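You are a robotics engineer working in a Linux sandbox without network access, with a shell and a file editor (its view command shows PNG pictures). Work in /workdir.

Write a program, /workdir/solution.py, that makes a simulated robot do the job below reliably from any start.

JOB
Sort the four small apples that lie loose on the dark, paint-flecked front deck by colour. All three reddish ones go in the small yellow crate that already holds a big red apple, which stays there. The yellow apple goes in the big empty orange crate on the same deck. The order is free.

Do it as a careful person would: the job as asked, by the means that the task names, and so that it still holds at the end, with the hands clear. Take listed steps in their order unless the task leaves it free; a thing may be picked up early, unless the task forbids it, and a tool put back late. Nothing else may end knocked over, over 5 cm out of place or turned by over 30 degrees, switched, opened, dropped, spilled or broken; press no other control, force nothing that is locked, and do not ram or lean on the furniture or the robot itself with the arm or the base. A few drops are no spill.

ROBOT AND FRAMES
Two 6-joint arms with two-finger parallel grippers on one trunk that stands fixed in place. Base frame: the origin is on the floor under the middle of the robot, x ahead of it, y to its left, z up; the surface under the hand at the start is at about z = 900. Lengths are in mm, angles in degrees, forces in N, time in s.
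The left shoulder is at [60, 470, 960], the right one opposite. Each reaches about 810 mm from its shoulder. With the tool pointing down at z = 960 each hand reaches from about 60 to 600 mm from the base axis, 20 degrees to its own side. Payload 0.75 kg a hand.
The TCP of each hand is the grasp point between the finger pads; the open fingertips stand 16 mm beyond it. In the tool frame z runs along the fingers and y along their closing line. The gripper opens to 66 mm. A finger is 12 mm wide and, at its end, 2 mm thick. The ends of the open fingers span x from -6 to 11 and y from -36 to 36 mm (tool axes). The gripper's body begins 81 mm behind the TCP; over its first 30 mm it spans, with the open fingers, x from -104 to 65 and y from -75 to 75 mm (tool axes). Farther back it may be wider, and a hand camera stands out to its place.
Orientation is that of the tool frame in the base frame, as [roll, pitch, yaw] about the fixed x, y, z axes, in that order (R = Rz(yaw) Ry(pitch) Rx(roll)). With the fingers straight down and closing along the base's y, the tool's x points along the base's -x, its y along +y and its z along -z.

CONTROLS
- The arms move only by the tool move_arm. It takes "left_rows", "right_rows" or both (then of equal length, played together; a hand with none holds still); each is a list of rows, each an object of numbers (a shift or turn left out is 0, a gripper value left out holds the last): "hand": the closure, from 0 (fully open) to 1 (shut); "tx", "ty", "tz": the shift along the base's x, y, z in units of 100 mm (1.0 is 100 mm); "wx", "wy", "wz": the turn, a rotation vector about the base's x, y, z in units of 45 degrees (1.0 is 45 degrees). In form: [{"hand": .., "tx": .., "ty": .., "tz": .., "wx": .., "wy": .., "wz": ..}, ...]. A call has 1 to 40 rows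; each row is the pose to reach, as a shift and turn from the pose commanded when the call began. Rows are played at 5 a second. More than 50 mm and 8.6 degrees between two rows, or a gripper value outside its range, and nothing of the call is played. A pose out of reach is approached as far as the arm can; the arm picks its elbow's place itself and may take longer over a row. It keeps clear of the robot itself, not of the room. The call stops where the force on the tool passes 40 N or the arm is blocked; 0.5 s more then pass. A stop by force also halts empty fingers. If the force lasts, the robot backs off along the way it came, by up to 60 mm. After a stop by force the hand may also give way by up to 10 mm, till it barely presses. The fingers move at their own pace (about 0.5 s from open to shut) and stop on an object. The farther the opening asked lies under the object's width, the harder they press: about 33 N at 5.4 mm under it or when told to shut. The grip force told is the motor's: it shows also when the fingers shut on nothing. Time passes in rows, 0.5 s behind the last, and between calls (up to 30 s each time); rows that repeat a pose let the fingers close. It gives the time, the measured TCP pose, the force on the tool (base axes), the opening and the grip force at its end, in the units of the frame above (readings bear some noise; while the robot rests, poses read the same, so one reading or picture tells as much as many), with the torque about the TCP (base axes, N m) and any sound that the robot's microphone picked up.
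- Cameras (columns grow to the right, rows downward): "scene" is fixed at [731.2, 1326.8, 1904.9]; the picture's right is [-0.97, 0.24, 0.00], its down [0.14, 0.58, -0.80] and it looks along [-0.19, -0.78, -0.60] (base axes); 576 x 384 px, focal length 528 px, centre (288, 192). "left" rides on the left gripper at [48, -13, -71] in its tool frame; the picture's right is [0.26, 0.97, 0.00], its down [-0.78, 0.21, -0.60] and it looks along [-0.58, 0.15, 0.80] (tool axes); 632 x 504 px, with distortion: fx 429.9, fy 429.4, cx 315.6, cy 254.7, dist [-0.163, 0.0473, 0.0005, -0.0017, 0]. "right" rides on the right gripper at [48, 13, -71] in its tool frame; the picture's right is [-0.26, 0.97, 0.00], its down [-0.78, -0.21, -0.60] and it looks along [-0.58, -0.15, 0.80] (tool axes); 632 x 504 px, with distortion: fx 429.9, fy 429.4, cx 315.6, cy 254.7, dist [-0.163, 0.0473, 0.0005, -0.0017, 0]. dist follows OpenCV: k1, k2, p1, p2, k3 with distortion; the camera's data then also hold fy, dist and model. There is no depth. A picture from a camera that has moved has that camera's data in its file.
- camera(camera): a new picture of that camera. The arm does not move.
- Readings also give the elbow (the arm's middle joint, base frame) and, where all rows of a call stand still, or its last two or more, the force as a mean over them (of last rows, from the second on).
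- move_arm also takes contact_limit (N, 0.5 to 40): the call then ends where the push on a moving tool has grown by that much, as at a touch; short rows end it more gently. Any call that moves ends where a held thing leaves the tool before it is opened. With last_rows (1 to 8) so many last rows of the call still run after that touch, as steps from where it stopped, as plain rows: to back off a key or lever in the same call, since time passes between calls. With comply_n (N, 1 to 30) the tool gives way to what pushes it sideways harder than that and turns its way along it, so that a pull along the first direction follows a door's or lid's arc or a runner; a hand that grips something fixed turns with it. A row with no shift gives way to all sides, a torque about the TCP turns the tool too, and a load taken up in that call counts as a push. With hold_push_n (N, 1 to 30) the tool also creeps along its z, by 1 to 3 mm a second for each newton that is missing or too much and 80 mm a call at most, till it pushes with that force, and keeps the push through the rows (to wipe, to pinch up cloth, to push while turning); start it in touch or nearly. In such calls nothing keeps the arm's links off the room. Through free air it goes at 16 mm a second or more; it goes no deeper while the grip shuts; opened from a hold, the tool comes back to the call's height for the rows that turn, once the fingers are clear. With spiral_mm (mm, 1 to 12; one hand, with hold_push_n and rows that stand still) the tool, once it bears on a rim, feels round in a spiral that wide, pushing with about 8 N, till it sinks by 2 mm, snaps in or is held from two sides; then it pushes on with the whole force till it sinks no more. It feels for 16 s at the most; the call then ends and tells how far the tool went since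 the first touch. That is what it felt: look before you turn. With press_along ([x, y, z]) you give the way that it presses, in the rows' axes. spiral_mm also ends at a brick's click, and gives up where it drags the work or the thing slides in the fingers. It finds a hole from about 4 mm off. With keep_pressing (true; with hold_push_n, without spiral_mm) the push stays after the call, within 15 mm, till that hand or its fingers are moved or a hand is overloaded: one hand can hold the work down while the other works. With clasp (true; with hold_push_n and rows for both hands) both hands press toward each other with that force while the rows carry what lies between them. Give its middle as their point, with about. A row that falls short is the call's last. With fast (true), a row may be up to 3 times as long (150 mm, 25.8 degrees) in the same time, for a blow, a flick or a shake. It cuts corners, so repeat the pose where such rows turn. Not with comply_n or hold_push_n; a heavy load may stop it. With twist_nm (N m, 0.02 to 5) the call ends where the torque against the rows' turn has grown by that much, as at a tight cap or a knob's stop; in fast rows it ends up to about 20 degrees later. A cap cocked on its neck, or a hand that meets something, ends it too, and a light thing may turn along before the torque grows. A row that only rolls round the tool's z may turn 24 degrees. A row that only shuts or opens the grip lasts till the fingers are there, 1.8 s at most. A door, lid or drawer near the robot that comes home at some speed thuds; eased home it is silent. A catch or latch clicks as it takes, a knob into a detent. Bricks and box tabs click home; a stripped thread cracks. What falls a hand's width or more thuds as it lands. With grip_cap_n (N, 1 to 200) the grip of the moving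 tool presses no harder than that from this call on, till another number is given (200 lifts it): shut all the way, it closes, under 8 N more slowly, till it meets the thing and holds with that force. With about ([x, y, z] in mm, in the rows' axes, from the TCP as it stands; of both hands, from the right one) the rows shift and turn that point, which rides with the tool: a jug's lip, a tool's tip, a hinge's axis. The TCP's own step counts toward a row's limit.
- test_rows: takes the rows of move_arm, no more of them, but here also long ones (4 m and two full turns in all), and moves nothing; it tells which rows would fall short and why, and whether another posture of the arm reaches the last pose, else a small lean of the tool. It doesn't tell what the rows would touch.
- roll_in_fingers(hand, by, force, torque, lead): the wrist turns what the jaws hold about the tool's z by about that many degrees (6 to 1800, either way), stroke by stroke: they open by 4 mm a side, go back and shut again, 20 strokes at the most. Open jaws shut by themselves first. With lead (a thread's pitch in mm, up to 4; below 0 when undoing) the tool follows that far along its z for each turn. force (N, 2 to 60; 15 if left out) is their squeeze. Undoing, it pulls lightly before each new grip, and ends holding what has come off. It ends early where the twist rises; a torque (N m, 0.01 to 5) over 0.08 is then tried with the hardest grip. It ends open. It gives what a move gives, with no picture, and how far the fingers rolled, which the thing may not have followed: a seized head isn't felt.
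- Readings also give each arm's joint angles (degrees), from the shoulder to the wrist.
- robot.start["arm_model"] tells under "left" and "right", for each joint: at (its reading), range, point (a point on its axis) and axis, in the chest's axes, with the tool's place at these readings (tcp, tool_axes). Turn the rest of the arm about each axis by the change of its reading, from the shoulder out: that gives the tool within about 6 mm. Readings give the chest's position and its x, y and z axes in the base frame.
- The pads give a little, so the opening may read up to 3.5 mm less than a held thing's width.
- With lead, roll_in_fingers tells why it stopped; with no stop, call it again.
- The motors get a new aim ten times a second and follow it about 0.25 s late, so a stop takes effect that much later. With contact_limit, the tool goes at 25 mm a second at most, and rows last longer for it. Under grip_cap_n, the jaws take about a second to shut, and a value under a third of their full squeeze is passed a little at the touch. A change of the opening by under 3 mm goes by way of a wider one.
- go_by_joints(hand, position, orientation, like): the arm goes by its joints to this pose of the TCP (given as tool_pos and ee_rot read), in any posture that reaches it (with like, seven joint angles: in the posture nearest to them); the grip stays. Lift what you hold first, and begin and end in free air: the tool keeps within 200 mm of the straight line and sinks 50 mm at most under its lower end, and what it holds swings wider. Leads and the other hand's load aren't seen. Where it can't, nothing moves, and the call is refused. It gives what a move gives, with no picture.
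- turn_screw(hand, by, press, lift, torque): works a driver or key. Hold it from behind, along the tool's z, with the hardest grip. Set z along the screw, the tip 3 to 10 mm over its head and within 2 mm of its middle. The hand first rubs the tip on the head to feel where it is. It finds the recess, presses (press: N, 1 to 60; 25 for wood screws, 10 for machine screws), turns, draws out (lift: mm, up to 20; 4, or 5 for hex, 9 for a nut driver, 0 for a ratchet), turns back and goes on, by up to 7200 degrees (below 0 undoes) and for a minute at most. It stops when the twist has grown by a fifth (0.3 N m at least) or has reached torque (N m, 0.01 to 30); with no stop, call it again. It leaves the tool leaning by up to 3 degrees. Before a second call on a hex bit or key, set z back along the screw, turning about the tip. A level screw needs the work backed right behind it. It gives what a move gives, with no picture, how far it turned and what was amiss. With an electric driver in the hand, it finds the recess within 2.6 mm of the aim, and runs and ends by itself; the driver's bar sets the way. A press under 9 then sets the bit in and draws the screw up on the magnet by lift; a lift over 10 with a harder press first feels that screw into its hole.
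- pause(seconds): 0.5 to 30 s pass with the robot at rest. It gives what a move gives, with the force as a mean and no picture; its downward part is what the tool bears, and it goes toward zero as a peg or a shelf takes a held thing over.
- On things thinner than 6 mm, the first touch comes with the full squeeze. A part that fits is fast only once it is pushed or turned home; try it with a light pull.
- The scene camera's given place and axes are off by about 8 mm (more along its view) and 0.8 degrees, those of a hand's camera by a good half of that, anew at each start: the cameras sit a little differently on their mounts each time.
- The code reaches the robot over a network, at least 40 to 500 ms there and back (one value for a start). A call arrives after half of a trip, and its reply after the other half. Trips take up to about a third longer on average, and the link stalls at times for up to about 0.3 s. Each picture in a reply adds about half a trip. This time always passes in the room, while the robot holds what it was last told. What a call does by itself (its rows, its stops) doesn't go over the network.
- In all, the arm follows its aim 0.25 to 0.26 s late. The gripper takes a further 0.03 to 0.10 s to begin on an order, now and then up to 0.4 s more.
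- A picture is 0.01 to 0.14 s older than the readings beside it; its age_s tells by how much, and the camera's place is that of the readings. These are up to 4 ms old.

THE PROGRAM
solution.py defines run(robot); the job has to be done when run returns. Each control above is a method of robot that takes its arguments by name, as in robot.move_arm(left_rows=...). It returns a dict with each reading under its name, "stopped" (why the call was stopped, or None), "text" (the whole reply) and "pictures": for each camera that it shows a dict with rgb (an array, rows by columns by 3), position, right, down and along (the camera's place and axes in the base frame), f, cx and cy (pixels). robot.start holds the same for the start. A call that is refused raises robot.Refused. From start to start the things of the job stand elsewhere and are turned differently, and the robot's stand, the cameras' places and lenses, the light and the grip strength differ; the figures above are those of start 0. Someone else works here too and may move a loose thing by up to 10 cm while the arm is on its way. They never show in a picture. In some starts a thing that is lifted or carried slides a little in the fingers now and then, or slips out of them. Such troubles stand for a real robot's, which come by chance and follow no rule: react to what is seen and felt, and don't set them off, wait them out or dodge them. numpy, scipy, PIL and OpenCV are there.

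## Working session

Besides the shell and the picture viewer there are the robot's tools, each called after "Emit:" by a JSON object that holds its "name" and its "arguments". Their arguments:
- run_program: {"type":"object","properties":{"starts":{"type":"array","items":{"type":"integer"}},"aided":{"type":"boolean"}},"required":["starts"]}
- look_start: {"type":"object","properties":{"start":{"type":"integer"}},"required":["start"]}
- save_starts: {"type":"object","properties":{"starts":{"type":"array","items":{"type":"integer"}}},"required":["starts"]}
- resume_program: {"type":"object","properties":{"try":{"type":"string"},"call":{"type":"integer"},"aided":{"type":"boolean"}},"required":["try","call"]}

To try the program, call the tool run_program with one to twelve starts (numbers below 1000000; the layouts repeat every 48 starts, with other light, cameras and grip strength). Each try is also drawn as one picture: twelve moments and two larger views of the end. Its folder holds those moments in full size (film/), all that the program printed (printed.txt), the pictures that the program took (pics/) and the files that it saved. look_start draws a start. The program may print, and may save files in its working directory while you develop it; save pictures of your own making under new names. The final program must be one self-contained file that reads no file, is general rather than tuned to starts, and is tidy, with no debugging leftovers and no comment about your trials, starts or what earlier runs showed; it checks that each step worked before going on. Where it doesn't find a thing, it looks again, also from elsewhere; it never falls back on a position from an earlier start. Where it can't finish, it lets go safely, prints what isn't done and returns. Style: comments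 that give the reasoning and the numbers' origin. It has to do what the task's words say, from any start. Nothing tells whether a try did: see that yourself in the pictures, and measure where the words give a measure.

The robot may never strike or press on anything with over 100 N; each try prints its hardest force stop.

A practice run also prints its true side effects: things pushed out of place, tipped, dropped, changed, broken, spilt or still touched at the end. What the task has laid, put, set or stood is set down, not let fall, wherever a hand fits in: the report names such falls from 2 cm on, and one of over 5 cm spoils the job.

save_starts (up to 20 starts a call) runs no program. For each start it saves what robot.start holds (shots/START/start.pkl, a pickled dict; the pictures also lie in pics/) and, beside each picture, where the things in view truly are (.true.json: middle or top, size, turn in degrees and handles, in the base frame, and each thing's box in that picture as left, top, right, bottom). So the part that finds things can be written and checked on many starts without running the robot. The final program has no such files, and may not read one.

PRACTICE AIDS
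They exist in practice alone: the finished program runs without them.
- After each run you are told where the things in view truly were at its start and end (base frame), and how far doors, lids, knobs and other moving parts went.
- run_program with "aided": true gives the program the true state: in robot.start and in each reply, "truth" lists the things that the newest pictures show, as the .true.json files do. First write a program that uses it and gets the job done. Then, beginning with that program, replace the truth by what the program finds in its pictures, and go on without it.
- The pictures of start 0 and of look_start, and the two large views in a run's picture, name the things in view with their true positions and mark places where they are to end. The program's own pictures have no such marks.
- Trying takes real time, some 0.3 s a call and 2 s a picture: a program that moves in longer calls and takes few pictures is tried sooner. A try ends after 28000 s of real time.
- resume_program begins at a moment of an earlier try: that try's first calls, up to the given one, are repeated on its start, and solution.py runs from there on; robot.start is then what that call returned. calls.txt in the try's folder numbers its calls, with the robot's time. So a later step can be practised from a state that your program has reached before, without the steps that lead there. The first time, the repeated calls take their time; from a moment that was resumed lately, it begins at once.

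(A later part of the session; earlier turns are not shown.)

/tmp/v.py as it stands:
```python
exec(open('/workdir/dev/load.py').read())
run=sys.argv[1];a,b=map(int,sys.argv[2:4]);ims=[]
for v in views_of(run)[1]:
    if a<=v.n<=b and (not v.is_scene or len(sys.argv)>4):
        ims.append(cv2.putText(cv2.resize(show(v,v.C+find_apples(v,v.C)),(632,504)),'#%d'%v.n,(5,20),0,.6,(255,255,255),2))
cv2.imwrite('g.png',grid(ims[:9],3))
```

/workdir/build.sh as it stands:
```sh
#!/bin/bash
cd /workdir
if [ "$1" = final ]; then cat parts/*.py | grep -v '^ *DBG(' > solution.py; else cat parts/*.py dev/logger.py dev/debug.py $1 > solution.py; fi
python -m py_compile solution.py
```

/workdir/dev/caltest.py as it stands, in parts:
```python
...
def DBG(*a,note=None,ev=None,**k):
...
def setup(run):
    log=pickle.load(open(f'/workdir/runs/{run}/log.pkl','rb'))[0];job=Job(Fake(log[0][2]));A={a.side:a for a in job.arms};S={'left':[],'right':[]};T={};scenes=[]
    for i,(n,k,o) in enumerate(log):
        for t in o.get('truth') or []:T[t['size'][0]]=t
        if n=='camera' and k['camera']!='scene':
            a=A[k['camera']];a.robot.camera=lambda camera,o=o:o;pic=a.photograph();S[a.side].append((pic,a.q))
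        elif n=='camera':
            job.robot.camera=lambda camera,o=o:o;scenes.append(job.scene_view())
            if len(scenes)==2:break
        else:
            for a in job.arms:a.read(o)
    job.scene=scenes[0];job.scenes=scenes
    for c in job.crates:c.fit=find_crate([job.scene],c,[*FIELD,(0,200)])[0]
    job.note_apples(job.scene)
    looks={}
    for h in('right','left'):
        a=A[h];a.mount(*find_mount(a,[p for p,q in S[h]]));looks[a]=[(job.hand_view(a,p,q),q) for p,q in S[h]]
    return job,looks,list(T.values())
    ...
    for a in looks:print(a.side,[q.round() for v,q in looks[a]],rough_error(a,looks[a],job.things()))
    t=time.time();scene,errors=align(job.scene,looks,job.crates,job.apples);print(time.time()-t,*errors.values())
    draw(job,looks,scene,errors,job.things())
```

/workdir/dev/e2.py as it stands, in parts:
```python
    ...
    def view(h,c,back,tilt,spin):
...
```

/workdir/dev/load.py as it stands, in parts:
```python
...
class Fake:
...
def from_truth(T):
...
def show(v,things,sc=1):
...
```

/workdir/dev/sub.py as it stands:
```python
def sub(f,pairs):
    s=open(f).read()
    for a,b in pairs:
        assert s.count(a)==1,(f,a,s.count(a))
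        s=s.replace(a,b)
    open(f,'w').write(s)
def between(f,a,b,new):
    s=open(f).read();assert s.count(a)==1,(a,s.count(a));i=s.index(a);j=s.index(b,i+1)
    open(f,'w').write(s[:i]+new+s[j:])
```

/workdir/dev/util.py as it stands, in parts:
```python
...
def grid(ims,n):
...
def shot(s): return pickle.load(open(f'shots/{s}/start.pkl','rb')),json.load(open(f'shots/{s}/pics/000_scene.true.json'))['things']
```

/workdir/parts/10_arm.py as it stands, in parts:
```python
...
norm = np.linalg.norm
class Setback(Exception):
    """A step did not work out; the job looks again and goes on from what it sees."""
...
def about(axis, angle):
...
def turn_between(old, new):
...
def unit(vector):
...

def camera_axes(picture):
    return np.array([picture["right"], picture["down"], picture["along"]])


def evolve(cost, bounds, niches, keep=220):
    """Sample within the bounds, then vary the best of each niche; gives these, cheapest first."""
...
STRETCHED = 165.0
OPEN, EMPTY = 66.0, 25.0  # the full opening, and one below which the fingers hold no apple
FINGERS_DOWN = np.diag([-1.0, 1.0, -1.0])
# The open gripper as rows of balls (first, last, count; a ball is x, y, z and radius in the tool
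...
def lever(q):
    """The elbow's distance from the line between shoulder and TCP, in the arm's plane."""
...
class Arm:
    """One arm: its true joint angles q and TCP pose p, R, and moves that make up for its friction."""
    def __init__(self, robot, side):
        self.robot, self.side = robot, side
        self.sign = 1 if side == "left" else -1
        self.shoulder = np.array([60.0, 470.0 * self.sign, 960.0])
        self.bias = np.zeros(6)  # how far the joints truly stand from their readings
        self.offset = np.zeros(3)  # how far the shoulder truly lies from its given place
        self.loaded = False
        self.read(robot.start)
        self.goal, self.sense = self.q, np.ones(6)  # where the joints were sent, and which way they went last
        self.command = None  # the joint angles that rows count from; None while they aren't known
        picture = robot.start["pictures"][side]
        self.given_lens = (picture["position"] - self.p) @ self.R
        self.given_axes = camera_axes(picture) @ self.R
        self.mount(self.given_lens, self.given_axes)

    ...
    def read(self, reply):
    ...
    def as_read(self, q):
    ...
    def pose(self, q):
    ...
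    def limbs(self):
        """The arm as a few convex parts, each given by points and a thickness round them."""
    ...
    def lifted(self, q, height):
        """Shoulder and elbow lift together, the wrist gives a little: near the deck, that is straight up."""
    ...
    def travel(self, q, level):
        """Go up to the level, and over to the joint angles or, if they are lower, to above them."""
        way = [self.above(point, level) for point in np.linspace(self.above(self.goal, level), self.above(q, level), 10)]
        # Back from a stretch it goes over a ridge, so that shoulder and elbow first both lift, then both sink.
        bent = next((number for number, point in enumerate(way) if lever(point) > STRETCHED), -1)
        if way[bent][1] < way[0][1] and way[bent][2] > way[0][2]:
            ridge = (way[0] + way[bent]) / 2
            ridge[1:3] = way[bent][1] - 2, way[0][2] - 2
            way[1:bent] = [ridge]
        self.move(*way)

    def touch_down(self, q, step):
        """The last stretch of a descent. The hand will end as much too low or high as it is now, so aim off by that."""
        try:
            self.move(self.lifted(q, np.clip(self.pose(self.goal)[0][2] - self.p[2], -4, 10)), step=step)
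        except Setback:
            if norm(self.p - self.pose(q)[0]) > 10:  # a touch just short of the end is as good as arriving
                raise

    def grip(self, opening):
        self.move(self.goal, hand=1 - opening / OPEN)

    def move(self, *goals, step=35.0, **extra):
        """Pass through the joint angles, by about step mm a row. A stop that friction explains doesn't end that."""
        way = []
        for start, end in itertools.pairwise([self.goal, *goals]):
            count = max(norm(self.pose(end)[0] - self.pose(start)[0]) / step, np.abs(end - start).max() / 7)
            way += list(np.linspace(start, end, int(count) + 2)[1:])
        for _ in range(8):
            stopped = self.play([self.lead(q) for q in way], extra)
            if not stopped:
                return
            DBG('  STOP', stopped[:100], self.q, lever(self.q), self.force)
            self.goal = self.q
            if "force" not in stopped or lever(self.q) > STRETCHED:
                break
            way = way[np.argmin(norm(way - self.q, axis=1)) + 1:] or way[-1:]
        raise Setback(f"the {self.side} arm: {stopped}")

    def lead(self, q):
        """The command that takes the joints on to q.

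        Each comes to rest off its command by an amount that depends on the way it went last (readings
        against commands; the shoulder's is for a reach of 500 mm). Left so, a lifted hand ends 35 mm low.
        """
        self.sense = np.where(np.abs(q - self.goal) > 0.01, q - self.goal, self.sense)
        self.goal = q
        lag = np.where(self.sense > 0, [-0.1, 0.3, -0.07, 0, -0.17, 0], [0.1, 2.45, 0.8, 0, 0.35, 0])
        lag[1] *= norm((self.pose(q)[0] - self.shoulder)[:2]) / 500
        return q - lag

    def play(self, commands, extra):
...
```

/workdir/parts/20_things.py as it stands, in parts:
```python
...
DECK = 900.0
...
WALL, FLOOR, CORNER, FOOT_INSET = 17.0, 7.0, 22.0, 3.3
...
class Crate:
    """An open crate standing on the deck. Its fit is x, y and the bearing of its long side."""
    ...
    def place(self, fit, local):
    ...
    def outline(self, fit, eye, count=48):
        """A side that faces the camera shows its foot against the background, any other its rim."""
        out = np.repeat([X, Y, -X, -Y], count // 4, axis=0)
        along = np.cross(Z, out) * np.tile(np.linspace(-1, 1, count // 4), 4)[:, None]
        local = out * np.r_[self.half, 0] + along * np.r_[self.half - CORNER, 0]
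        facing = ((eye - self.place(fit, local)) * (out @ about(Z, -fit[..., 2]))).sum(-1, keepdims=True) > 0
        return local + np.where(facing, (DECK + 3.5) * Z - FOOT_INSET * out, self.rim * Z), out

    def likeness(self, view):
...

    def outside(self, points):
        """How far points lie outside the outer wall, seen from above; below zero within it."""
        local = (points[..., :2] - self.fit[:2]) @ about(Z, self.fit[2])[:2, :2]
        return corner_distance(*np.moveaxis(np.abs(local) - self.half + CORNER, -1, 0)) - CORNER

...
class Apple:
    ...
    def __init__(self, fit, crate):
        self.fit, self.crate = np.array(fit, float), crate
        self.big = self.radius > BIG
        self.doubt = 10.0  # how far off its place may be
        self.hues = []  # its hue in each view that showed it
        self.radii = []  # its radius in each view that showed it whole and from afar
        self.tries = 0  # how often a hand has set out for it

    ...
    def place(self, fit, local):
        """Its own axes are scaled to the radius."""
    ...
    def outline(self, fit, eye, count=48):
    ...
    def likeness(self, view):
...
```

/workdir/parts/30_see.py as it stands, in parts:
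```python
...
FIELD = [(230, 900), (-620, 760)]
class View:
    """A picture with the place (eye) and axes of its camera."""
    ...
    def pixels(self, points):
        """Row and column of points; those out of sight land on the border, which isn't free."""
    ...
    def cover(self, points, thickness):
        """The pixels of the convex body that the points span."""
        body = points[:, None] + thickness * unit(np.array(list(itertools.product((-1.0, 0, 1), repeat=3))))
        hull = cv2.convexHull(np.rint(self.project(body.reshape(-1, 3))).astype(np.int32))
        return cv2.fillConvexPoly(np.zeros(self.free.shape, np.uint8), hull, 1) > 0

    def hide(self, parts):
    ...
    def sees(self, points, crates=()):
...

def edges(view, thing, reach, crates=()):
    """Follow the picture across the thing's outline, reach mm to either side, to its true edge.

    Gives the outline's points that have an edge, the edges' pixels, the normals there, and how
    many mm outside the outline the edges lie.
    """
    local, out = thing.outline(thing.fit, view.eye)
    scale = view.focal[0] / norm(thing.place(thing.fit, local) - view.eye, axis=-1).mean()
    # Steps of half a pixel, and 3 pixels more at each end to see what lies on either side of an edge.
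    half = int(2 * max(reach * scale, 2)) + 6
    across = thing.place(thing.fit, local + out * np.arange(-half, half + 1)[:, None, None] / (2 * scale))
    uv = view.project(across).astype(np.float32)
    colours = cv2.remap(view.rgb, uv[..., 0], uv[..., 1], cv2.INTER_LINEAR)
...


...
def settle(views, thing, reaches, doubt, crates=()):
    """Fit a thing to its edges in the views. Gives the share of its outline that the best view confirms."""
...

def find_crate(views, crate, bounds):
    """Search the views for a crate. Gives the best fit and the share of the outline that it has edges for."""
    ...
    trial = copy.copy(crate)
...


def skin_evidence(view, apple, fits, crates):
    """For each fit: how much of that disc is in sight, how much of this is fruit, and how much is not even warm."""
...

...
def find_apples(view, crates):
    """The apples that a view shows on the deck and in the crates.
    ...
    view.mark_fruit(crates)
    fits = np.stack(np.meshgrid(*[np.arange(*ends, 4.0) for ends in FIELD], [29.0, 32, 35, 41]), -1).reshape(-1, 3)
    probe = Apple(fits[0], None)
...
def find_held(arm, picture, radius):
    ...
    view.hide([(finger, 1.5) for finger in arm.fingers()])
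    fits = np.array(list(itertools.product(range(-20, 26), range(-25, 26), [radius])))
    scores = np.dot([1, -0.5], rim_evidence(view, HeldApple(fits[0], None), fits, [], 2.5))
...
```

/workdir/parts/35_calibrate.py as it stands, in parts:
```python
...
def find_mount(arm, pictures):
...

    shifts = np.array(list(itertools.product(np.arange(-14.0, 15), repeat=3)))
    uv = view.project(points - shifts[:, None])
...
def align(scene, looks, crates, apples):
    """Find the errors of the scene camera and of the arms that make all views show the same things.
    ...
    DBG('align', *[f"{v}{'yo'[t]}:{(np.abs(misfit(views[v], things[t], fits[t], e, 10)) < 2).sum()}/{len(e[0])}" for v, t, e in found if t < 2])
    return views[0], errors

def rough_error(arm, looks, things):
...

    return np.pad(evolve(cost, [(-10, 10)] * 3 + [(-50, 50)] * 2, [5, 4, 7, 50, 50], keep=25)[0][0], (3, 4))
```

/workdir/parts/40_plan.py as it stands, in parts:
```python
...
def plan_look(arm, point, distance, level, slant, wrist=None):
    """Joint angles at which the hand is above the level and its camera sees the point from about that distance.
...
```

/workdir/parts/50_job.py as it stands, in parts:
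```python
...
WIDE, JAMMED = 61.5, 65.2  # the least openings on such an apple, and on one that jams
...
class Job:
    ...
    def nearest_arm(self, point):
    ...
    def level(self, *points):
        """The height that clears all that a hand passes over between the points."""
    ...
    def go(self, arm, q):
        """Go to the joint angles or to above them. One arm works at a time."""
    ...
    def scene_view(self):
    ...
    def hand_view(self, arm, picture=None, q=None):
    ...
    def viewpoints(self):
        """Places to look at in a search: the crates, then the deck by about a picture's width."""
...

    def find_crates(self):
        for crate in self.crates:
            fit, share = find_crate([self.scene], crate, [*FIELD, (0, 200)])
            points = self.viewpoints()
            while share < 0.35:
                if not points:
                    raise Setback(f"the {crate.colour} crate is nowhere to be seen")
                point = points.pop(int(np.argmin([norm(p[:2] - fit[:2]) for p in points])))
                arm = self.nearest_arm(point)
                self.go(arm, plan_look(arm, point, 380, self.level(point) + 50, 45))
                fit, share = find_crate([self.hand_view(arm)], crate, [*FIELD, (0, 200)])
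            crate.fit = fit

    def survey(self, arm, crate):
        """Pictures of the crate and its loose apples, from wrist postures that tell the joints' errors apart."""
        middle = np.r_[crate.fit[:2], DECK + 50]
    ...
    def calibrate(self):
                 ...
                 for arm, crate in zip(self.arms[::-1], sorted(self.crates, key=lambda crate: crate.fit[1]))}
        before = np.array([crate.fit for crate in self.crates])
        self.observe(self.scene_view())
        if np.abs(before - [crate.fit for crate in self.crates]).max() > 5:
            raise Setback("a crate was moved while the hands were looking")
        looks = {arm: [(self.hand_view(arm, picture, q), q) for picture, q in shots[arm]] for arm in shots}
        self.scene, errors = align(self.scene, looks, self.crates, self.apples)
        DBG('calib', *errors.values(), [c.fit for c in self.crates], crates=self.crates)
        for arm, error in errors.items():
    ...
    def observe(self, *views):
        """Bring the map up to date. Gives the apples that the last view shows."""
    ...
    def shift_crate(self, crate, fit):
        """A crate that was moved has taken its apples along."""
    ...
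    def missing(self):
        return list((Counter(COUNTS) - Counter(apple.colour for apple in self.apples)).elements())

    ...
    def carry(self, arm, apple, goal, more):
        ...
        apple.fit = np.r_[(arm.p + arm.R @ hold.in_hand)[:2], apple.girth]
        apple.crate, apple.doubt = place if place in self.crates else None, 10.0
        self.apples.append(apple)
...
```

View /workdir/g.png

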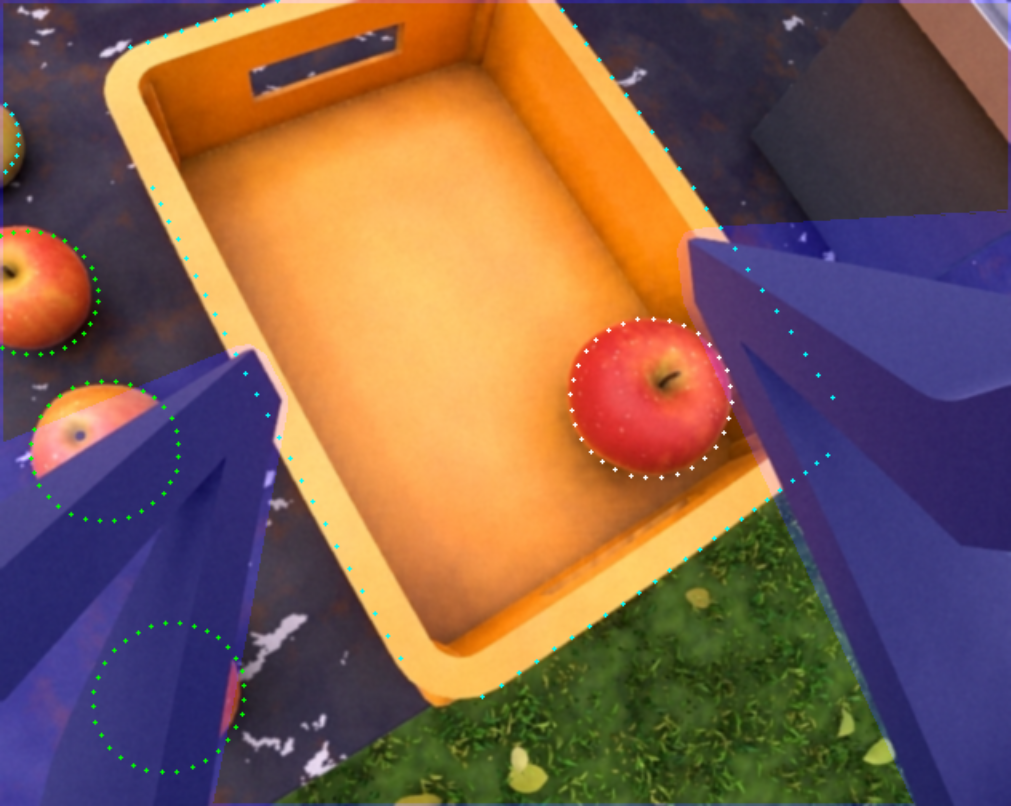

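Emit:
{"name": "save_starts", "arguments": {"starts": [48,49,50,51,52,53,54,55,56,57,58,59,60,61,62,63,64,65,66,67]}}

```text
shots/48: start.pkl, pics/000_scene.true.json, pics/000_right.true.json, pics/000_left.true.json
shots/49: start.pkl, pics/000_scene.true.json, pics/000_right.true.json, pics/000_left.true.json
shots/50: start.pkl, pics/000_scene.true.json, pics/000_right.true.json, pics/000_left.true.json
shots/51: start.pkl, pics/000_scene.true.json, pics/000_right.true.json, pics/000_left.true.json
shots/52: start.pkl, pics/000_scene.true.json, pics/000_right.true.json, pics/000_left.true.json
shots/53: start.pkl, pics/000_scene.true.json, pics/000_right.true.json, pics/000_left.true.json
shots/54: start.pkl, pics/000_scene.true.json, pics/000_right.true.json, pics/000_left.true.json
shots/55: start.pkl, pics/000_scene.true.json, pics/000_right.true.json, pics/000_left.true.json
shots/56: start.pkl, pics/000_scene.true.json, pics/000_right.true.json, pics/000_left.true.json
shots/57: start.pkl, pics/000_scene.true.json, pics/000_right.true.json, pics/000_left.true.json
shots/58: start.pkl, pics/000_scene.true.json, pics/000_right.true.json, pics/000_left.true.json
shots/59: start.pkl, pics/000_scene.true.json, pics/000_right.true.json, pics/000_left.true.json
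shots/60: start.pkl, pics/000_scene.true.json, pics/000_right.true.json, pics/000_left.true.json
shots/61: start.pkl, pics/000_scene.true.json, pics/000_right.true.json, pics/000_left.true.json
shots/62: start.pkl, pics/000_scene.true.json, pics/000_right.true.json, pics/000_left.true.json
shots/63: start.pkl, pics/000_scene.true.json, pics/000_right.true.json, pics/000_left.true.json
shots/64: start.pkl, pics/000_scene.true.json, pics/000_right.true.json, pics/000_left.true.json
shots/65: start.pkl, pics/000_scene.true.json, pics/000_right.true.json, pics/000_left.true.json
shots/66: start.pkl, pics/000_scene.true.json, pics/000_right.true.json, pics/000_left.true.json
shots/67: start.pkl, pics/000_scene.true.json, pics/000_right.true.json, pics/000_left.true.json
```

Emit:
{"name": "save_starts", "arguments": {"starts": [96,97,98,99,100,101,102,103,104,105,106,107,108,109,110,111,112,113,114,115]}}

```text
shots/96: start.pkl, pics/000_scene.true.json, pics/000_right.true.json, pics/000_left.true.json
shots/97: start.pkl, pics/000_scene.true.json, pics/000_right.true.json, pics/000_left.true.json
shots/98: start.pkl, pics/000_scene.true.json, pics/000_right.true.json, pics/000_left.true.json
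shots/99: start.pkl, pics/000_scene.true.json, pics/000_right.true.json, pics/000_left.true.json
shots/100: start.pkl, pics/000_scene.true.json, pics/000_right.true.json, pics/000_left.true.json
shots/101: start.pkl, pics/000_scene.true.json, pics/000_right.true.json, pics/000_left.true.json
shots/102: start.pkl, pics/000_scene.true.json, pics/000_right.true.json, pics/000_left.true.json
shots/103: start.pkl, pics/000_scene.true.json, pics/000_right.true.json, pics/000_left.true.json
shots/104: start.pkl, pics/000_scene.true.json, pics/000_right.true.json, pics/000_left.true.json
shots/105: start.pkl, pics/000_scene.true.json, pics/000_right.true.json, pics/000_left.true.json
shots/106: start.pkl, pics/000_scene.true.json, pics/000_right.true.json, pics/000_left.true.json
shots/107: start.pkl, pics/000_scene.true.json, pics/000_right.true.json, pics/000_left.true.json
shots/108: start.pkl, pics/000_scene.true.json, pics/000_right.true.json, pics/000_left.true.json
shots/109: start.pkl, pics/000_scene.true.json, pics/000_right.true.json, pics/000_left.true.json
shots/110: start.pkl, pics/000_scene.true.json, pics/000_right.true.json, pics/000_left.true.json
shots/111: start.pkl, pics/000_scene.true.json, pics/000_right.true.json, pics/000_left.true.json
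shots/112: start.pkl, pics/000_scene.true.json, pics/000_right.true.json, pics/000_left.true.json
shots/113: start.pkl, pics/000_scene.true.json, pics/000_right.true.json, pics/000_left.true.json
shots/114: start.pkl, pics/000_scene.true.json, pics/000_right.true.json, pics/000_left.true.json
shots/115: start.pkl, pics/000_scene.true.json, pics/000_right.true.json, pics/000_left.true.json
```

```bash
cd /workdir && cat dev/util.py dev/scenetest.py; ls shots/50 shots/50/pics
```

```text
import pickle,numpy as np,cv2,json
from scipy.spatial.transform import Rotation as Rot
def proj(p,X):
    X=np.asarray(X,float);R=np.array([p['right'],p['down'],p['along']]);c=(X-p['position'])@R.T
    x,y=c[...,0]/c[...,2],c[...,1]/c[...,2]
    k1,k2,p1,p2,k3=p.get('dist',np.zeros(5));r2=x*x+y*y;g=1+k1*r2+k2*r2*r2
    return np.stack([p['f']*(x*g+2*p1*x*y+p2*(r2+2*x*x))+p['cx'],p.get('fy',p['f'])*(y*g+p1*(r2+2*y*y)+2*p2*x*y)+p['cy']],-1)
def pose(o,h): return np.array(o[h+'_tool_pos']),Rot.from_euler('xyz',o[h+'_ee_rot'],degrees=True).as_matrix()
def pics(path):
    out=[]
    for n,k,o in pickle.load(open(path,'rb')):
        if 'left_tool_pos' in o: last=o
        for c,p in o['pictures'].items(): out.append((c,p,last,o.get('truth')))
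    return out
def draw_truth(p,things,sc=1):
    im=cv2.resize(np.ascontiguousarray(p['rgb'][...,::-1]),None,fx=sc,fy=sc,interpolation=cv2.INTER_CUBIC)
    def poly(X,col):
        c=(X-p['position'])@np.array([p['right'],p['down'],p['along']]).T
        ok=(c[:,2]>10)&(np.hypot(c[:,0],c[:,1])<1.3*c[:,2])
        for q in (proj(p,X)[ok]+.5)*sc-.5: cv2.circle(im,(int(round(q[0])),int(round(q[1]))),0,col,-1)
    for t in things:
        c=np.array(t['centre'])
        if 'apple' in t['name']:
            d=c-p['position'];D=np.linalg.norm(d);d/=D;u=np.cross(d,[0,1,0]);u/=np.linalg.norm(u);v=np.cross(d,u);a=np.linspace(0,6.28,150)[:,None];r=np.mean(t['size'])/2
            poly(c+(u*np.cos(a)+v*np.sin(a))*r/np.sqrt(1-(r/D)**2),(0,255,0))
        else:
            s=np.array(t['size'])/2;R=Rot.from_euler('z',t['yaw'],degrees=True).as_matrix()
            for z in (-1,1):
                C=np.array([[1,1,z],[-1,1,z],[-1,-1,z],[1,-1,z],[1,1,z]])*s@R.T+c
                for i in range(4): poly(np.linspace(C[i],C[i+1],200),(255,255,0))
    return im
def grid(ims,n):
    ims=list(ims)+[np.zeros_like(ims[0])]*(-len(ims)%n)
    return np.vstack([np.hstack(ims[i:i+n]) for i in range(0,len(ims),n)])
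def shot(s): return pickle.load(open(f'shots/{s}/start.pkl','rb')),json.load(open(f'shots/{s}/pics/000_scene.true.json'))['things']
exec(open('/workdir/dev/load.py').read())
ims=[]
for s in range(20):
    d,T=shot(s);C,A=from_truth(T);v=View(d['pictures']['scene']);t0=time.time();o=[]
    for h in('left','right'):v.hide(Arm(Fake(d),h).limbs())
    for c in C.values():
        f,sh=find_crate([v],c,[*FIELD,(0,200)]);e=f-c.fit;e[2]=(e[2]+90)%180-90;c.fit=f;o+=[e,'%.2f'%sh]
    t1=time.time();F=find_apples(v,list(C.values()));print(s,*o,'%.1f %.1f'%(t1-t0,time.time()-t1),len(F))
    for a in F:
        b=min(A,key=lambda b:norm(b.fit[:2]-a.fit[:2]))
        if norm(a.fit-b.fit)>35 or a.colour!=b.colour or a.share<.6:print('    ',a.colour,b.t['size'][0],a.fit-b.fit,'share %.2f tint %.2f'%(a.share,a.tint),(a.ev*100).round())
    ims.append(show(v,[*C.values()]+F))
cv2.imwrite('g.png',grid([ims[i] for i in(0,2,4,5,7,9,13,14,19)],3))
shots/50:
pics
start.pkl

shots/50/pics:
000_left.json
000_left.png
000_left.true.json
000_right.json
000_right.png
000_right.true.json
000_scene.json
000_scene.png
000_scene.true.json
```

```bash
cd /workdir && python - <<'EOF'
import sys;sys.path.insert(0,'dev')
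from sub import *
sub('parts/20_things.py',[("""        facing = ((eye - self.place(fit, local)) * (out @ about(Z, -fit[..., 2]))).sum(-1, keepdims=True) > 0
""","""        ahead = ((eye - self.place(fit, local)) * (out @ about(Z, -fit[..., 2]))).sum(-1, keepdims=True)
        facing = ahead * (self.rim - DECK) > FOOT_INSET * (eye[2] - self.rim)
"""),
("""    def outside(self, points):
""","""    def off_by(self, fit):
        \"\"\"About how far the corners would lie from where they are, with that other fit.\"\"\"
        return norm(fit[:2] - self.fit[:2]) + norm(self.half) * abs(np.sin(np.radians(fit[2] - self.fit[2])))

    def outside(self, points):
""")])
EOF
cat > dev/scenetest.py <<'EOF'
exec(open('/workdir/dev/load.py').read())
A_,B_=map(float,sys.argv[1:3])
def outline_score(view, thing, fits, warp=lambda points: points):
    vote = np.where(thing.likeness(view),1,-A_) * view.free
    local, out = thing.outline(fits, view.eye, 32 if isinstance(thing, Crate) else 8)
    return np.mean([(vote[view.pixels(warp(thing.place(fits, local - margin * out)))]
                     - B_*np.maximum(vote[view.pixels(warp(thing.place(fits, local + margin * out)))], 0)).mean(-1)
                    for margin in (6, 16, 36)], axis=0)
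ims=[]
for s in [*range(20),*range(48,68),*range(96,116)]:
    d,T=shot(s);C,A=from_truth(T);v=View(d['pictures']['scene']);o=[];bad=False
    for h in('left','right'):v.hide(Arm(Fake(d),h).limbs())
    for c in C.values():
        fits,cs=evolve(lambda f:-outline_score(v,c,f),[*FIELD,(0,200)],[60,60,30],keep=25)
        right=np.array([c.off_by(f)<75 for f in fits]);m=(-cs[right]).max(initial=-9),(-cs[~right]).max(initial=-9)
        f,sh=find_crate([v],c,[*FIELD,(0,200)]);o+=['| off %.0f share %.2f right %.2f wrong %.2f'%(c.off_by(f),sh,*m)];bad|=c.off_by(f)>60 or m[0]-m[1]<.15 or sh<.6;c.fit=f
    if bad:print(s,*o);ims.append(cv2.putText(show(v,[*C.values()]),str(s),(5,25),0,.9,(255,255,255),2))
cv2.imwrite('g%s.png'%sys.argv[2],grid(ims[:9],3))
EOF
python dev/scenetest.py 1 1 > /tmp/o1 & python dev/scenetest.py .5 2 > /tmp/o2; wait; cat /tmp/o1; echo; cat /tmp/o2
```

```text
5 | off 11 share 0.73 right 0.61 wrong 0.11 | off 26 share 0.52 right 0.36 wrong 0.00
7 | off 16 share 0.77 right 0.95 wrong 0.11 | off 11 share 0.58 right 0.64 wrong 0.43
11 | off 20 share 0.54 right 0.74 wrong 0.39 | off 28 share 0.58 right 0.59 wrong 0.38
16 | off 37 share 0.75 right 0.71 wrong 0.10 | off 29 share 0.48 right 0.65 wrong 0.42
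50 | off 29 share 0.96 right 0.78 wrong 0.30 | off 399 share 0.42 right -9.00 wrong 0.45
53 | off 10 share 0.94 right 0.91 wrong 0.20 | off 22 share 0.46 right 0.51 wrong 0.38
55 | off 13 share 0.92 right 0.76 wrong 0.00 | off 11 share 0.50 right 0.66 wrong 0.42
61 | off 27 share 0.75 right 0.84 wrong 0.31 | off 18 share 0.52 right 0.46 wrong 0.42
62 | off 18 share 0.75 right 0.77 wrong 0.03 | off 7 share 0.48 right 0.60 wrong 0.40
64 | off 21 share 0.81 right 0.81 wrong 0.07 | off 43 share 0.48 right 0.52 wrong 0.29
65 | off 17 share 0.77 right 0.68 wrong 0.14 | off 21 share 0.54 right 0.56 wrong 0.32
66 | off 42 share 0.67 right 0.92 wrong 0.35 | off 31 share 0.54 right 0.70 wrong 0.41
67 | off 18 share 0.90 right 0.94 wrong 0.18 | off 55 share 0.46 right 0.43 wrong 0.08
96 | off 1023 share 0.00 right -9.00 wrong 0.00 | off 26 share 0.67 right 0.58 wrong 0.42
98 | off 29 share 0.88 right 0.76 wrong 0.14 | off 25 share 0.65 right 0.23 wrong 0.16
99 | off 33 share 0.79 right 0.97 wrong 0.08 | off 24 share 0.60 right 0.40 wrong 0.33
100 | off 34 share 0.75 right 0.67 wrong 0.00 | off 22 share 0.54 right 0.76 wrong 0.38
103 | off 27 share 0.52 right 0.77 wrong 0.30 | off 22 share 0.50 right 0.86 wrong 0.44
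105 | off 35 share 0.62 right 0.65 wrong 0.00 | off 30 share 0.52 right 0.51 wrong 0.33
106 | off 11 share 0.60 right 0.89 wrong 0.14 | off 9 share 0.50 right 0.58 wrong 0.41
108 | off 21 share 0.75 right 0.83 wrong 0.31 | off 11 share 0.50 right 0.60 wrong 0.41
109 | off 31 share 0.69 right 0.61 wrong 0.06 | off 9 share 0.52 right 0.62 wrong 0.21
110 | off 28 share 0.96 right 0.90 wrong 0.10 | off 25 share 0.33 right 0.74 wrong 0.46
115 | off 943 share 0.00 right -9.00 wrong 0.00 | off 22 share 0.65 right 0.42 wrong 0.29

5 | off 12 share 0.71 right 0.68 wrong 0.20 | off 27 share 0.52 right 0.53 wrong 0.05
7 | off 17 share 0.77 right 0.92 wrong 0.17 | off 11 share 0.58 right 0.58 wrong 0.33
11 | off 20 share 0.54 right 0.75 wrong 0.28 | off 27 share 0.56 right 0.59 wrong 0.40
12 | off 13 share 0.98 right 0.96 wrong 0.21 | off 27 share 0.54 right 0.59 wrong 0.23
14 | off 8 share 0.90 right 0.98 wrong 0.00 | off 11 share 0.56 right 0.55 wrong 0.31
16 | off 37 share 0.73 right 0.72 wrong 0.14 | off 29 share 0.48 right 0.69 wrong 0.27
50 | off 29 share 0.94 right 0.80 wrong 0.20 | off 31 share 0.48 right 0.45 wrong 0.31
53 | off 10 share 0.92 right 0.94 wrong 0.12 | off 22 share 0.46 right 0.56 wrong 0.24
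55 | off 13 share 0.92 right 0.78 wrong 0.00 | off 11 share 0.50 right 0.72 wrong 0.32
61 | off 25 share 0.69 right 0.74 wrong 0.00 | off 18 share 0.52 right 0.42 wrong 0.34
62 | off 17 share 0.71 right 0.81 wrong 0.13 | off 7 share 0.48 right 0.65 wrong 0.25
64 | off 22 share 0.90 right 0.75 wrong 0.01 | off 43 share 0.48 right 0.55 wrong 0.33
65 | off 16 share 0.75 right 0.70 wrong 0.19 | off 20 share 0.52 right 0.67 wrong 0.21
66 | off 42 share 0.69 right 0.86 wrong 0.17 | off 32 share 0.52 right 0.77 wrong 0.40
67 | off 18 share 0.88 right 0.98 wrong 0.11 | off 21 share 0.48 right 0.59 wrong 0.24
96 | off 1106 share 0.00 right -9.00 wrong 0.00 | off 26 share 0.67 right 0.67 wrong 0.29
98 | off 29 share 0.90 right 0.78 wrong 0.07 | off 25 share 0.65 right 0.45 wrong 0.37
100 | off 35 share 0.79 right 0.77 wrong 0.00 | off 22 share 0.54 right 0.77 wrong 0.24
103 | off 26 share 0.56 right 0.64 wrong 0.03 | off 22 share 0.50 right 0.73 wrong 0.25
105 | off 34 share 0.60 right 0.69 wrong 0.22 | off 30 share 0.56 right 0.53 wrong 0.34
106 | off 12 share 0.62 right 0.80 wrong 0.00 | off 8 share 0.52 right 0.59 wrong 0.30
108 | off 1246 share 0.00 right -9.00 wrong 0.00 | off 11 share 0.50 right 0.56 wrong 0.30
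109 | off 32 share 0.69 right 0.73 wrong 0.02 | off 9 share 0.52 right 0.72 wrong 0.21
110 | off 31 share 0.96 right 0.87 wrong 0.07 | off 22 share 0.50 right 0.74 wrong 0.30
```

```bash
cd /workdir && python - <<'EOF'
import sys;sys.path.insert(0,'dev')
from sub import *
between('parts/30_see.py',"def outline_score(","def edges(",'''def outline_score(view, thing, fits, warp=lambda points: points):
    """For each fit, the share of the outline with the thing's colour within and none without.

    Its colour outside speaks more against a fit than another colour within, which may just hide it.
    """
    like = thing.likeness(view)
    within, without = np.where(like, 1, -0.5) * view.free, -2.0 * like * view.free
    local, out = thing.outline(fits, view.eye, 32 if isinstance(thing, Crate) else 8)
    # Wide margins draw a search toward the thing, narrow ones settle it.
    return np.mean([(within[view.pixels(warp(thing.place(fits, local - margin * out)))]
                     + without[view.pixels(warp(thing.place(fits, local + margin * out)))]).mean(-1)
                    for margin in (6, 16, 36)], axis=0)


''')
between('parts/30_see.py',"def find_crate(","def skin_evidence(",'''def find_crate(views, crate, bounds=(*FIELD, (0, 180))):
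    """Search the views for a crate. Gives the best fit and the share of the outline that it has edges for."""
    def best(fits, count):
        return fits[np.argsort(-sum(outline_score(view, crate, fits) for view in views))[:count]]

    step = np.array([30, 30, 10])
    fits = grid(*[np.arange(*ends, by) for ends, by in zip(bounds, step)])
    # Only fits that have the crate's colour somewhere near their middle are worth a score.
    near_middle = crate.place(fits, grid((-60, 60), (-40, 40), [crate.rim]))
    fits = fits[np.any([crate.likeness(view)[view.pixels(near_middle)] & view.sees(near_middle) for view in views], (0, 2))]
    if not len(fits):
        return None, 0
    trial = copy.copy(crate)
    trial.fit = best((best(fits, 8)[:, None] + step * grid(*[np.linspace(-0.6, 0.6, 5)] * 3)).reshape(-1, 3), 1)[0]
    share = settle(views, trial, (15, 8, 4), [30, 30, 15])
    return trial.fit, share


''')
sub('parts/30_see.py',[("np.stack(np.meshgrid(*[np.arange(*ends, 4.0) for ends in FIELD], [29.0, 32, 35, 41]), -1).reshape(-1, 3)","grid(*[np.arange(*ends, 4) for ends in FIELD], [29, 32, 35, 41])"),
("np.array(list(itertools.product(range(-20, 26), range(-25, 26), [radius])))","grid(range(-20, 26), range(-25, 26), [radius])"),
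("unit(np.array(list(itertools.product((-1.0, 0, 1), repeat=3))))","unit(grid(*[(-1, 0, 1)] * 3))")])
sub('parts/35_calibrate.py',[("np.array(list(itertools.product(np.arange(-14.0, 15), repeat=3)))","grid(*[range(-14, 15)] * 3)")])
sub('parts/10_arm.py',[("def camera_axes(",'''def grid(*values):
    """All combinations of the values, one to a row."""
    return np.stack(np.meshgrid(*values), -1).reshape(-1, len(values)).astype(float)


def camera_axes(''')])
EOF
cat > dev/scenetest.py <<'EOF'
exec(open('/workdir/dev/load.py').read())
ims=[]
for s in [*range(20),*range(48,68),*range(96,116)][int(sys.argv[1])::2]:
    d,T=shot(s);C,A=from_truth(T);v=View(d['pictures']['scene']);o=[];bad=False;t=time.time()
    for h in('left','right'):v.hide(Arm(Fake(d),h).limbs())
    for c in C.values():
        f,sh=find_crate([v],c);o+=['| off %.0f share %.2f'%(c.off_by(f),sh)];bad|=c.off_by(f)>60 or sh<.47;c.fit=f
    t=time.time()-t;F=find_apples(v,list(C.values()))
    for a in F:
        b=min(A,key=lambda b:norm(b.fit[:2]-a.fit[:2]))
        if norm(a.fit-b.fit)>45 or a.colour!=b.colour:bad=True;o+=['WRONG',a.colour,b.t['size'][0],a.fit-b.fit,a.ev*100]
    if bad or len(F)!=5:print(s,*o,len(F),'%.1f s'%t);ims.append(cv2.putText(show(v,[*C.values()]+F),str(s),(5,25),0,.9,(255,255,255),2))
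cv2.imwrite('g%s.png'%sys.argv[1],util.grid(ims[:9],3))
EOF
python dev/scenetest.py 0 > /tmp/o1 & python dev/scenetest.py 1 > /tmp/o2; wait; cat /tmp/o1; echo; cat /tmp/o2
```

```text
60 | off 29 share 0.81 | off 40 share 0.88 4 0.4 s
64 | off 22 share 0.85 | off 43 share 0.48 4 0.3 s
66 | off 43 share 0.69 | off 32 share 0.52 WRONG red 60.0 [  2.1 -48.1   2.2] [100.    0.  100.  100.    0.   22.8  31. ] WRONG red 61.0 [  1.8 -57.9   2. ] [ 94.7   5.3 100.  100.    0.   14.6  24.2] WRONG big 80.0 [  8.4 -54.2   2.9] [ 70.3  14.1 100.  100.    0.    3.3   7. ] 5 0.4 s

49 | off 29 share 0.94 | off 22 share 0.77 4 0.4 s
53 | off 10 share 0.92 | off 22 share 0.46 5 0.4 s
```

```bash
cd /workdir && sed -i 's/,grid(ims/,util.grid(ims/' dev/dettest.py dev/plantest.py /tmp/v.py; python - <<'EOF'
import sys;sys.path.insert(0,'dev')
from sub import *
f='parts/10_arm.py'
sub(f,[("""        self.command = None  # the joint angles that rows count from; None while they aren't known
""","""        self.command = None  # the joint angles that rows count from; None while they aren't known
        self.rough = False  # whether they are known only to a centimetre, as after a stop by force
"""),
("""        self.move(*way)
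""","""        self.move(*way)
        if self.rough:
            self.anchor(self.goal)
""")])
s=open(f).read();s=s[:s.index("    def touch_down(")]+'''    def touch_down(self, q, step):
        """The last stretch of a descent. The hand would end as much too low as it is now, so aim off by that."""
        with contextlib.suppress(Setback):  # a touch just short of the end is as good as arriving
            self.move(self.lifted(q, np.clip(self.pose(self.goal)[0][2] - self.p[2], -4, 10)), step=step)
        self.check_arrival(q, 11)

    def check_arrival(self, q, tolerance):
        """The arm is so soft that something can hold it back by centimetres before a force stops it."""
        short = norm(self.p - self.pose(q)[0])
        DBG('  short' if short > 7 else '', *[short, self.p - self.pose(q)[0], self.q] * int(short > 7))
        if short > tolerance:
            self.goal = self.q
            raise Setback(f"the {self.side} hand ends {short:.0f} mm from its aim")

    def grip(self, opening):
        """A stop by force halts the fingers too, but it also ends the push, so they are told again."""
        if all(self.send([{"hand": 1 - opening / OPEN}]) for _ in range(5)):
            raise Setback(f"the {self.side} fingers keep being stopped")

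    def move(self, *goals, step=35.0):
        """Pass through the joint angles, by about step mm a row. A stop that friction explains doesn't end that."""
        way = []
        for start, end in itertools.pairwise([self.goal, *goals]):
            count = max(norm(self.pose(end)[0] - self.pose(start)[0]) / step, np.abs(end - start).max() / 7)
            way += list(np.linspace(start, end, int(count) + 2)[1:])
        for _ in range(8):
            stopped = self.play(way)
            if not stopped:
                return self.check_arrival(self.goal, 20)
            if "force" not in stopped or lever(self.q) > STRETCHED:
                break
            way = way[np.argmin(norm(way - self.q, axis=1)) + 1:] or way[-1:]
        raise Setback(f"the {self.side} arm: {stopped}")

    def lead(self, q):
        """The command that takes the joints on to q.

        Each comes to rest off its command by an amount that depends on the way it went last (readings
        against commands; the shoulder's is for a reach of 500 mm). Left so, a lifted hand ends 35 mm low.
        """
        self.sense = np.where(np.abs(q - self.goal) > 0.01, q - self.goal, self.sense)
        self.goal = q
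        lag = np.where(self.sense > 0, [-0.1, 0.3, -0.07, 0, -0.17, 0], [0.1, 2.45, 0.8, 0, 0.35, 0])
        lag[1] *= norm((self.pose(q)[0] - self.shoulder)[:2]) / 500
        return q - lag

    def play(self, way):
        """Play the way as rows of at most 50 mm and 8.6 degrees. Gives the reason if they weren't all played."""
        if self.command is None:
            self.anchor(self.lifted(self.q, 8))
        steps = []
        for start, end in itertools.pairwise([self.command, *map(self.lead, way)]):
            (p0, R0), (p1, R1) = self.pose(start), self.pose(end)
            count = max(norm(p1 - p0) / 47, norm(turn_between(R0, R1)) / 7.3)
            steps += list(np.linspace(start, end, int(count) + 2)[1:])
        # 16 rows turn by 120 degrees at most, where rotation vectors still add up nearly straight.
        for first in range(0, len(steps), 16):
            p0, R0 = self.as_read(self.command)
            part = steps[first:first + 16]
            self.command = part[-1]
            stopped = self.send([dict(zip(ROW_KEYS, np.r_[(p - p0) / 100, turn_between(R0, R) / 45].tolist()))
                                 for p, R in map(self.as_read, part)])
            if stopped:
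                return stopped
        return None

    def send(self, rows):
        reply = self.robot.move_arm(**{self.side + "_rows": rows})
        self.read(reply)
        stopped = reply["stopped"] or "out of reach" in reply["text"] and "out of reach"
        if stopped:
            DBG('  STOP', stopped[:200], self.q, lever(self.q), self.force)
            self.goal, self.rough = self.q, True
            self.command = self.q if "now the measured one" in reply["text"] else None
        return stopped

    def anchor(self, q):
        """Make the command known, by a short move to q: only go_by_joints takes an absolute pose."""
        command = self.lead(q)
        p, R = self.as_read(command)
        like = np.insert((command - self.bias) * [-self.sign, 1, 1, -self.sign, 1, -self.sign], 2, 0)
        try:
            self.read(self.robot.go_by_joints(
                hand=self.side, position=p.tolist(), like=like.tolist(),
                orientation=Rotation.from_matrix(R).as_euler("xyz", degrees=True).tolist()))
            self.rough = False
        finally:
            self.command = command
'''
open(f,'w').write(s)
sub(f,[("FINGERS_DOWN = ",'ROW_KEYS = ("tx", "ty", "tz", "wx", "wy", "wz")\nFINGERS_DOWN = ')])
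sub('parts/20_things.py',[("""        self.doubt = 10.0  # how far off its place may be
""","""        self.doubt = 10.0  # how far off its place may be
        self.sighted = True  # not so from when it is set down till a picture shows it there
""")])
sub('parts/35_calibrate.py',[("return views[0], errors","return views, errors"),("""Gives the
    corrected scene view and each arm's error, and moves the things to where they then are.""","""Gives the
    corrected views, the scene's first, and each arm's error, and moves the things to where they then are."""),("[(-50, 50)] * 2","[(-70, 70)] * 2")])
f='parts/50_job.py'
between(f,"    def find_crates(","    def survey(",'''    def find_crates(self):
        """Where the scene camera shows less than two sides of a crate, the hands look for it."""
        for crate in self.crates:
            fit, share = find_crate([self.scene], crate)
            points = sorted(self.viewpoints(), key=lambda point: share and norm(point[:2] - fit[:2]))
            while share < 0.35:
                if not points:
                    raise Setback(f"the {crate.colour} crate is nowhere to be seen")
                point = points.pop(0)
                arm = self.nearest_arm(point)
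                self.go(arm, plan_look(arm, point, 380, self.level(point) + 50, 45))
                fit, share = find_crate([self.hand_view(arm)], crate)
            crate.fit = fit

''')
sub(f,[("""        before = np.array([crate.fit for crate in self.crates])
        self.observe(self.scene_view())
        if np.abs(before - [crate.fit for crate in self.crates]).max() > 5:
            raise Setback("a crate was moved while the hands were looking")
        looks = {arm: [(self.hand_view(arm, picture, q), q) for picture, q in shots[arm]] for arm in shots}
        self.scene, errors = align(self.scene, looks, self.crates, self.apples)
""","""        before = [crate.fit for crate in self.crates]
        self.observe(self.scene_view())
        if max(map(Crate.off_by, self.crates, before)) > 12:
            raise Setback("a crate was moved while the hands were looking")
        looks = {arm: [(self.hand_view(arm, picture, q), q) for picture, q in shots[arm]] for arm in shots}
        for _ in range(3):
            views, errors = align(self.scene, looks, self.crates, self.apples)
            # One camera can mistake a crate that is partly hidden from it, so all views search again.
            fits = [find_crate(views, crate)[0] for crate in self.crates]
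            DBG('recheck', *map(Crate.off_by, self.crates, fits))
            if max(map(Crate.off_by, self.crates, fits)) < 12:
                break
            for crate, fit in zip(self.crates, fits):
                crate.fit = fit
        self.scene = views[0]
"""),
("Counter(apple.colour for apple in self.apples)","Counter(a.colour for a in self.apples if a.sighted)"),
("apple.crate, apple.doubt = place if place in self.crates else None, 10.0","apple.crate, apple.doubt, apple.sighted = place if place in self.crates else None, 10.0, False"),
])
sub('dev/caltest.py',[("find_crate([job.scene],c,[*FIELD,(0,200)])","find_crate([job.scene],c)"),("scene,errors=align(job.scene,looks,job.crates,job.apples);","\n    if 'WRONG' in os.environ:job.crates[1].fit=np.array([575,420,82.])\n    views,errors=align(job.scene,looks,job.crates,job.apples);scene=views[0];print([(c.off_by(f),sh) for c in job.crates for f,sh in [find_crate(views,c)]]);")])
EOF
WRONG=1 python dev/caltest.py 012_start50 | cut -c1-200 | tail -3 & python dev/caltest.py 012_start50 012_start60 | cut -c1-200 | grep -vE "^(left|right)"; wait
```

```text
   align 0y:45/48 0o:20/20 1y:24/24 2y:31/33 3y:33/34 4y:29/29 5o:6/6 6y:9/9 6o:13/15 7y:19/19 7o:11/11 8o:14/16
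[(np.float64(0.15718307464286665), np.float64(0.9375)), (np.float64(401.8380840685377), np.float64(0.5))]
29.04044270515442 [ 0.8  0.  -0.  -3.2  0.5  0.4  0.7  1.2  2.  -0.1  0.1  0. ] [-0.8 -0.2  0.1  1.9 -0.5 -1.1  0.4  0.   0.9 -0.1 -0.2 -0. ]
012_start50
   align 0y:46/48 0o:24/25 1y:24/24 2y:30/33 2o:7/7 3y:33/34 4y:29/29 5o:23/23 6y:9/9 6o:21/24 7y:19/19 7o:11/11 8o:24/26
[(np.float64(0.11894603935386644), np.float64(0.9375)), (np.float64(0.07834584875916212), np.float64(0.5))]
26.662618160247803 [ 0.7  0.1 -0.1 -3.2  0.6  0.3  0.3  1.7  2.5 -0.1  0.1  0. ] [-0.7 -0.  -0.   1.8 -0.5 -1.1  0.2 -0.5  0.5 -0.1 -0.2 -0. ]
012_start60
   align 0y:27/48 0o:40/45 1y:9/10 2y:34/35 3y:30/31 4y:21/25 5o:34/34 6o:14/14 7y:18/18 7o:10/10 8o:16/16
[(np.float64(0.20868306794642769), np.float64(0.7291666666666666)), (np.float64(0.06425677255708355), np.float64(0.8333333333333334))]
17.512564659118652 [ 0.3 -0.2 -0.1 -0.8  0.9 -1.9  2.8 -1.  -0.6 -0.1 -0.2 -0. ] [-1.9  0.   0.4  5.3 -2.2 -0.8 -5.8  0.3  4.4  0.1  0.1 -0. ]
```

```bash
cd /workdir && python - <<'EOF'
import sys,json;sys.path.insert(0,'dev')
from sub import *
sub('parts/10_arm.py',[("self.rough = False  # whether","self.rough = True  # whether")])
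EOF
cat > dev/faults_t.py <<'EOF'


_run2 = run
def run(robot):
    key = round(robot.start['pictures']['scene']['position'][0], 1)
    fault = FAULTS[min(FAULTS, key=lambda k: abs(k - key))].split(); print('FAULT', fault)
    saved = [(c, n, getattr(c, n)) for c in (Job, Arm) for n in list(vars(c)) if callable(getattr(c, n))]
    count = Counter()
    def hook(c, name):
        old = getattr(c, name)
        def deco(f):
            def g(s, *a, **k):
                count[f] += 1; return f(old, count[f], s, *a, **k)
            setattr(c, name, g)
        return deco
    mv = robot.move_arm; pending = []
    class R:
        start = robot.start; Refused = robot.Refused
        def __getattr__(s, n): return getattr(robot, n)
        def move_arm(s, **k):
            if pending:
                what = pending.pop(0); rows = next(iter(k.values()))
                if what == 'weak':
                    mv(**{next(iter(k)): [dict(hand=1)]}, grip_cap_n=1); pending.insert(0, 'strong')
                elif what == 'strong': k['grip_cap_n'] = 200
                elif what == 'open':
                    for r in rows[len(rows) // 4:len(rows) // 4 + 3]: r['hand'] = 0
                    rows[-1]['hand'] = 1
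            return mv(**k)
        def camera(s, camera):
            o = robot.camera(camera=camera)
            if camera == 'scene' and 'blind' in fault: o['pictures']['scene']['rgb'] = o['pictures']['scene']['rgb'] * 0 + 60
            return o
    @hook(Job, 'carry')
    def _(old, n, s, arm, apple, goal, more):
        if 'weak_lift' in fault and n in (1, 3): pending.append('weak')
        if 'weak_carry' in fault and n in (1, 3): pending.extend(['', 'weak'])
        if 'open_lift' in fault and n in (1, 3): pending.append('open')
        if 'open_carry' in fault and n in (1, 3): pending.extend(['', 'open'])
        if 'crate' in fault and n in (1, 2, 3): s.shift_crate(goal, goal.fit + [[-50, 70, 8], [-60, -30, -10], [0, 90, 0]][n - 1])
        return old(s, arm, apple, goal, more)
    @hook(Job, 'inspect')
    def _(old, n, s, arm, apple):
        if 'shift' in fault and n in (1, 4): apple.fit = apple.fit + [-70, 30, 0]
        a, v = old(s, arm, apple)
        if 'shift' in fault and n in (2, 5, 7): a.fit = a.fit + [-45, 0, 0]
        return a, v
    @hook(Job, 'transfer')
    def _(old, n, s, apple):
        if 'relay' in fault and n == 1: apple.tries = 2
        return old(s, apple)
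    @hook(Arm, 'grip')
    def _(old, n, s, opening):
        old(s, opening)
        if 'jam' in fault and opening == WIDE - 4 and not count['jam']: count['jam'] = 1; old(s, OPEN); s.fake = 1; s.opening = 66
    if 'jam' in fault:
        g = Arm.grip
        def grip(s, opening):
            if opening == 0 and getattr(s, 'fake', 0): s.fake = 0; return
            g(s, opening)
        Arm.grip = grip
    try: _run2(R())
    finally:
        for c, n, f in saved: setattr(c, n, f)
EOF
cat > dev/mkfaults.py <<'EOF'
import sys,pickle
F={}
for a in sys.argv[1:]:
    s,f=a.split(':');F[round(float(pickle.load(open(f'shots/{s}/start.pkl','rb'))['pictures']['scene']['position'][0]),1)]=f.replace(',',' ')
open('dev/faults.py','w').write('\nFAULTS = %r\n'%F+open('dev/faults_t.py').read())
EOF
python dev/mkfaults.py 50:none 96:weak_lift 99:weak_carry 101:open_lift 103:open_carry 104:crate,jam 106:shift 98:relay 112:blind && ./build.sh dev/faults.py
```

```text
(no output)
```

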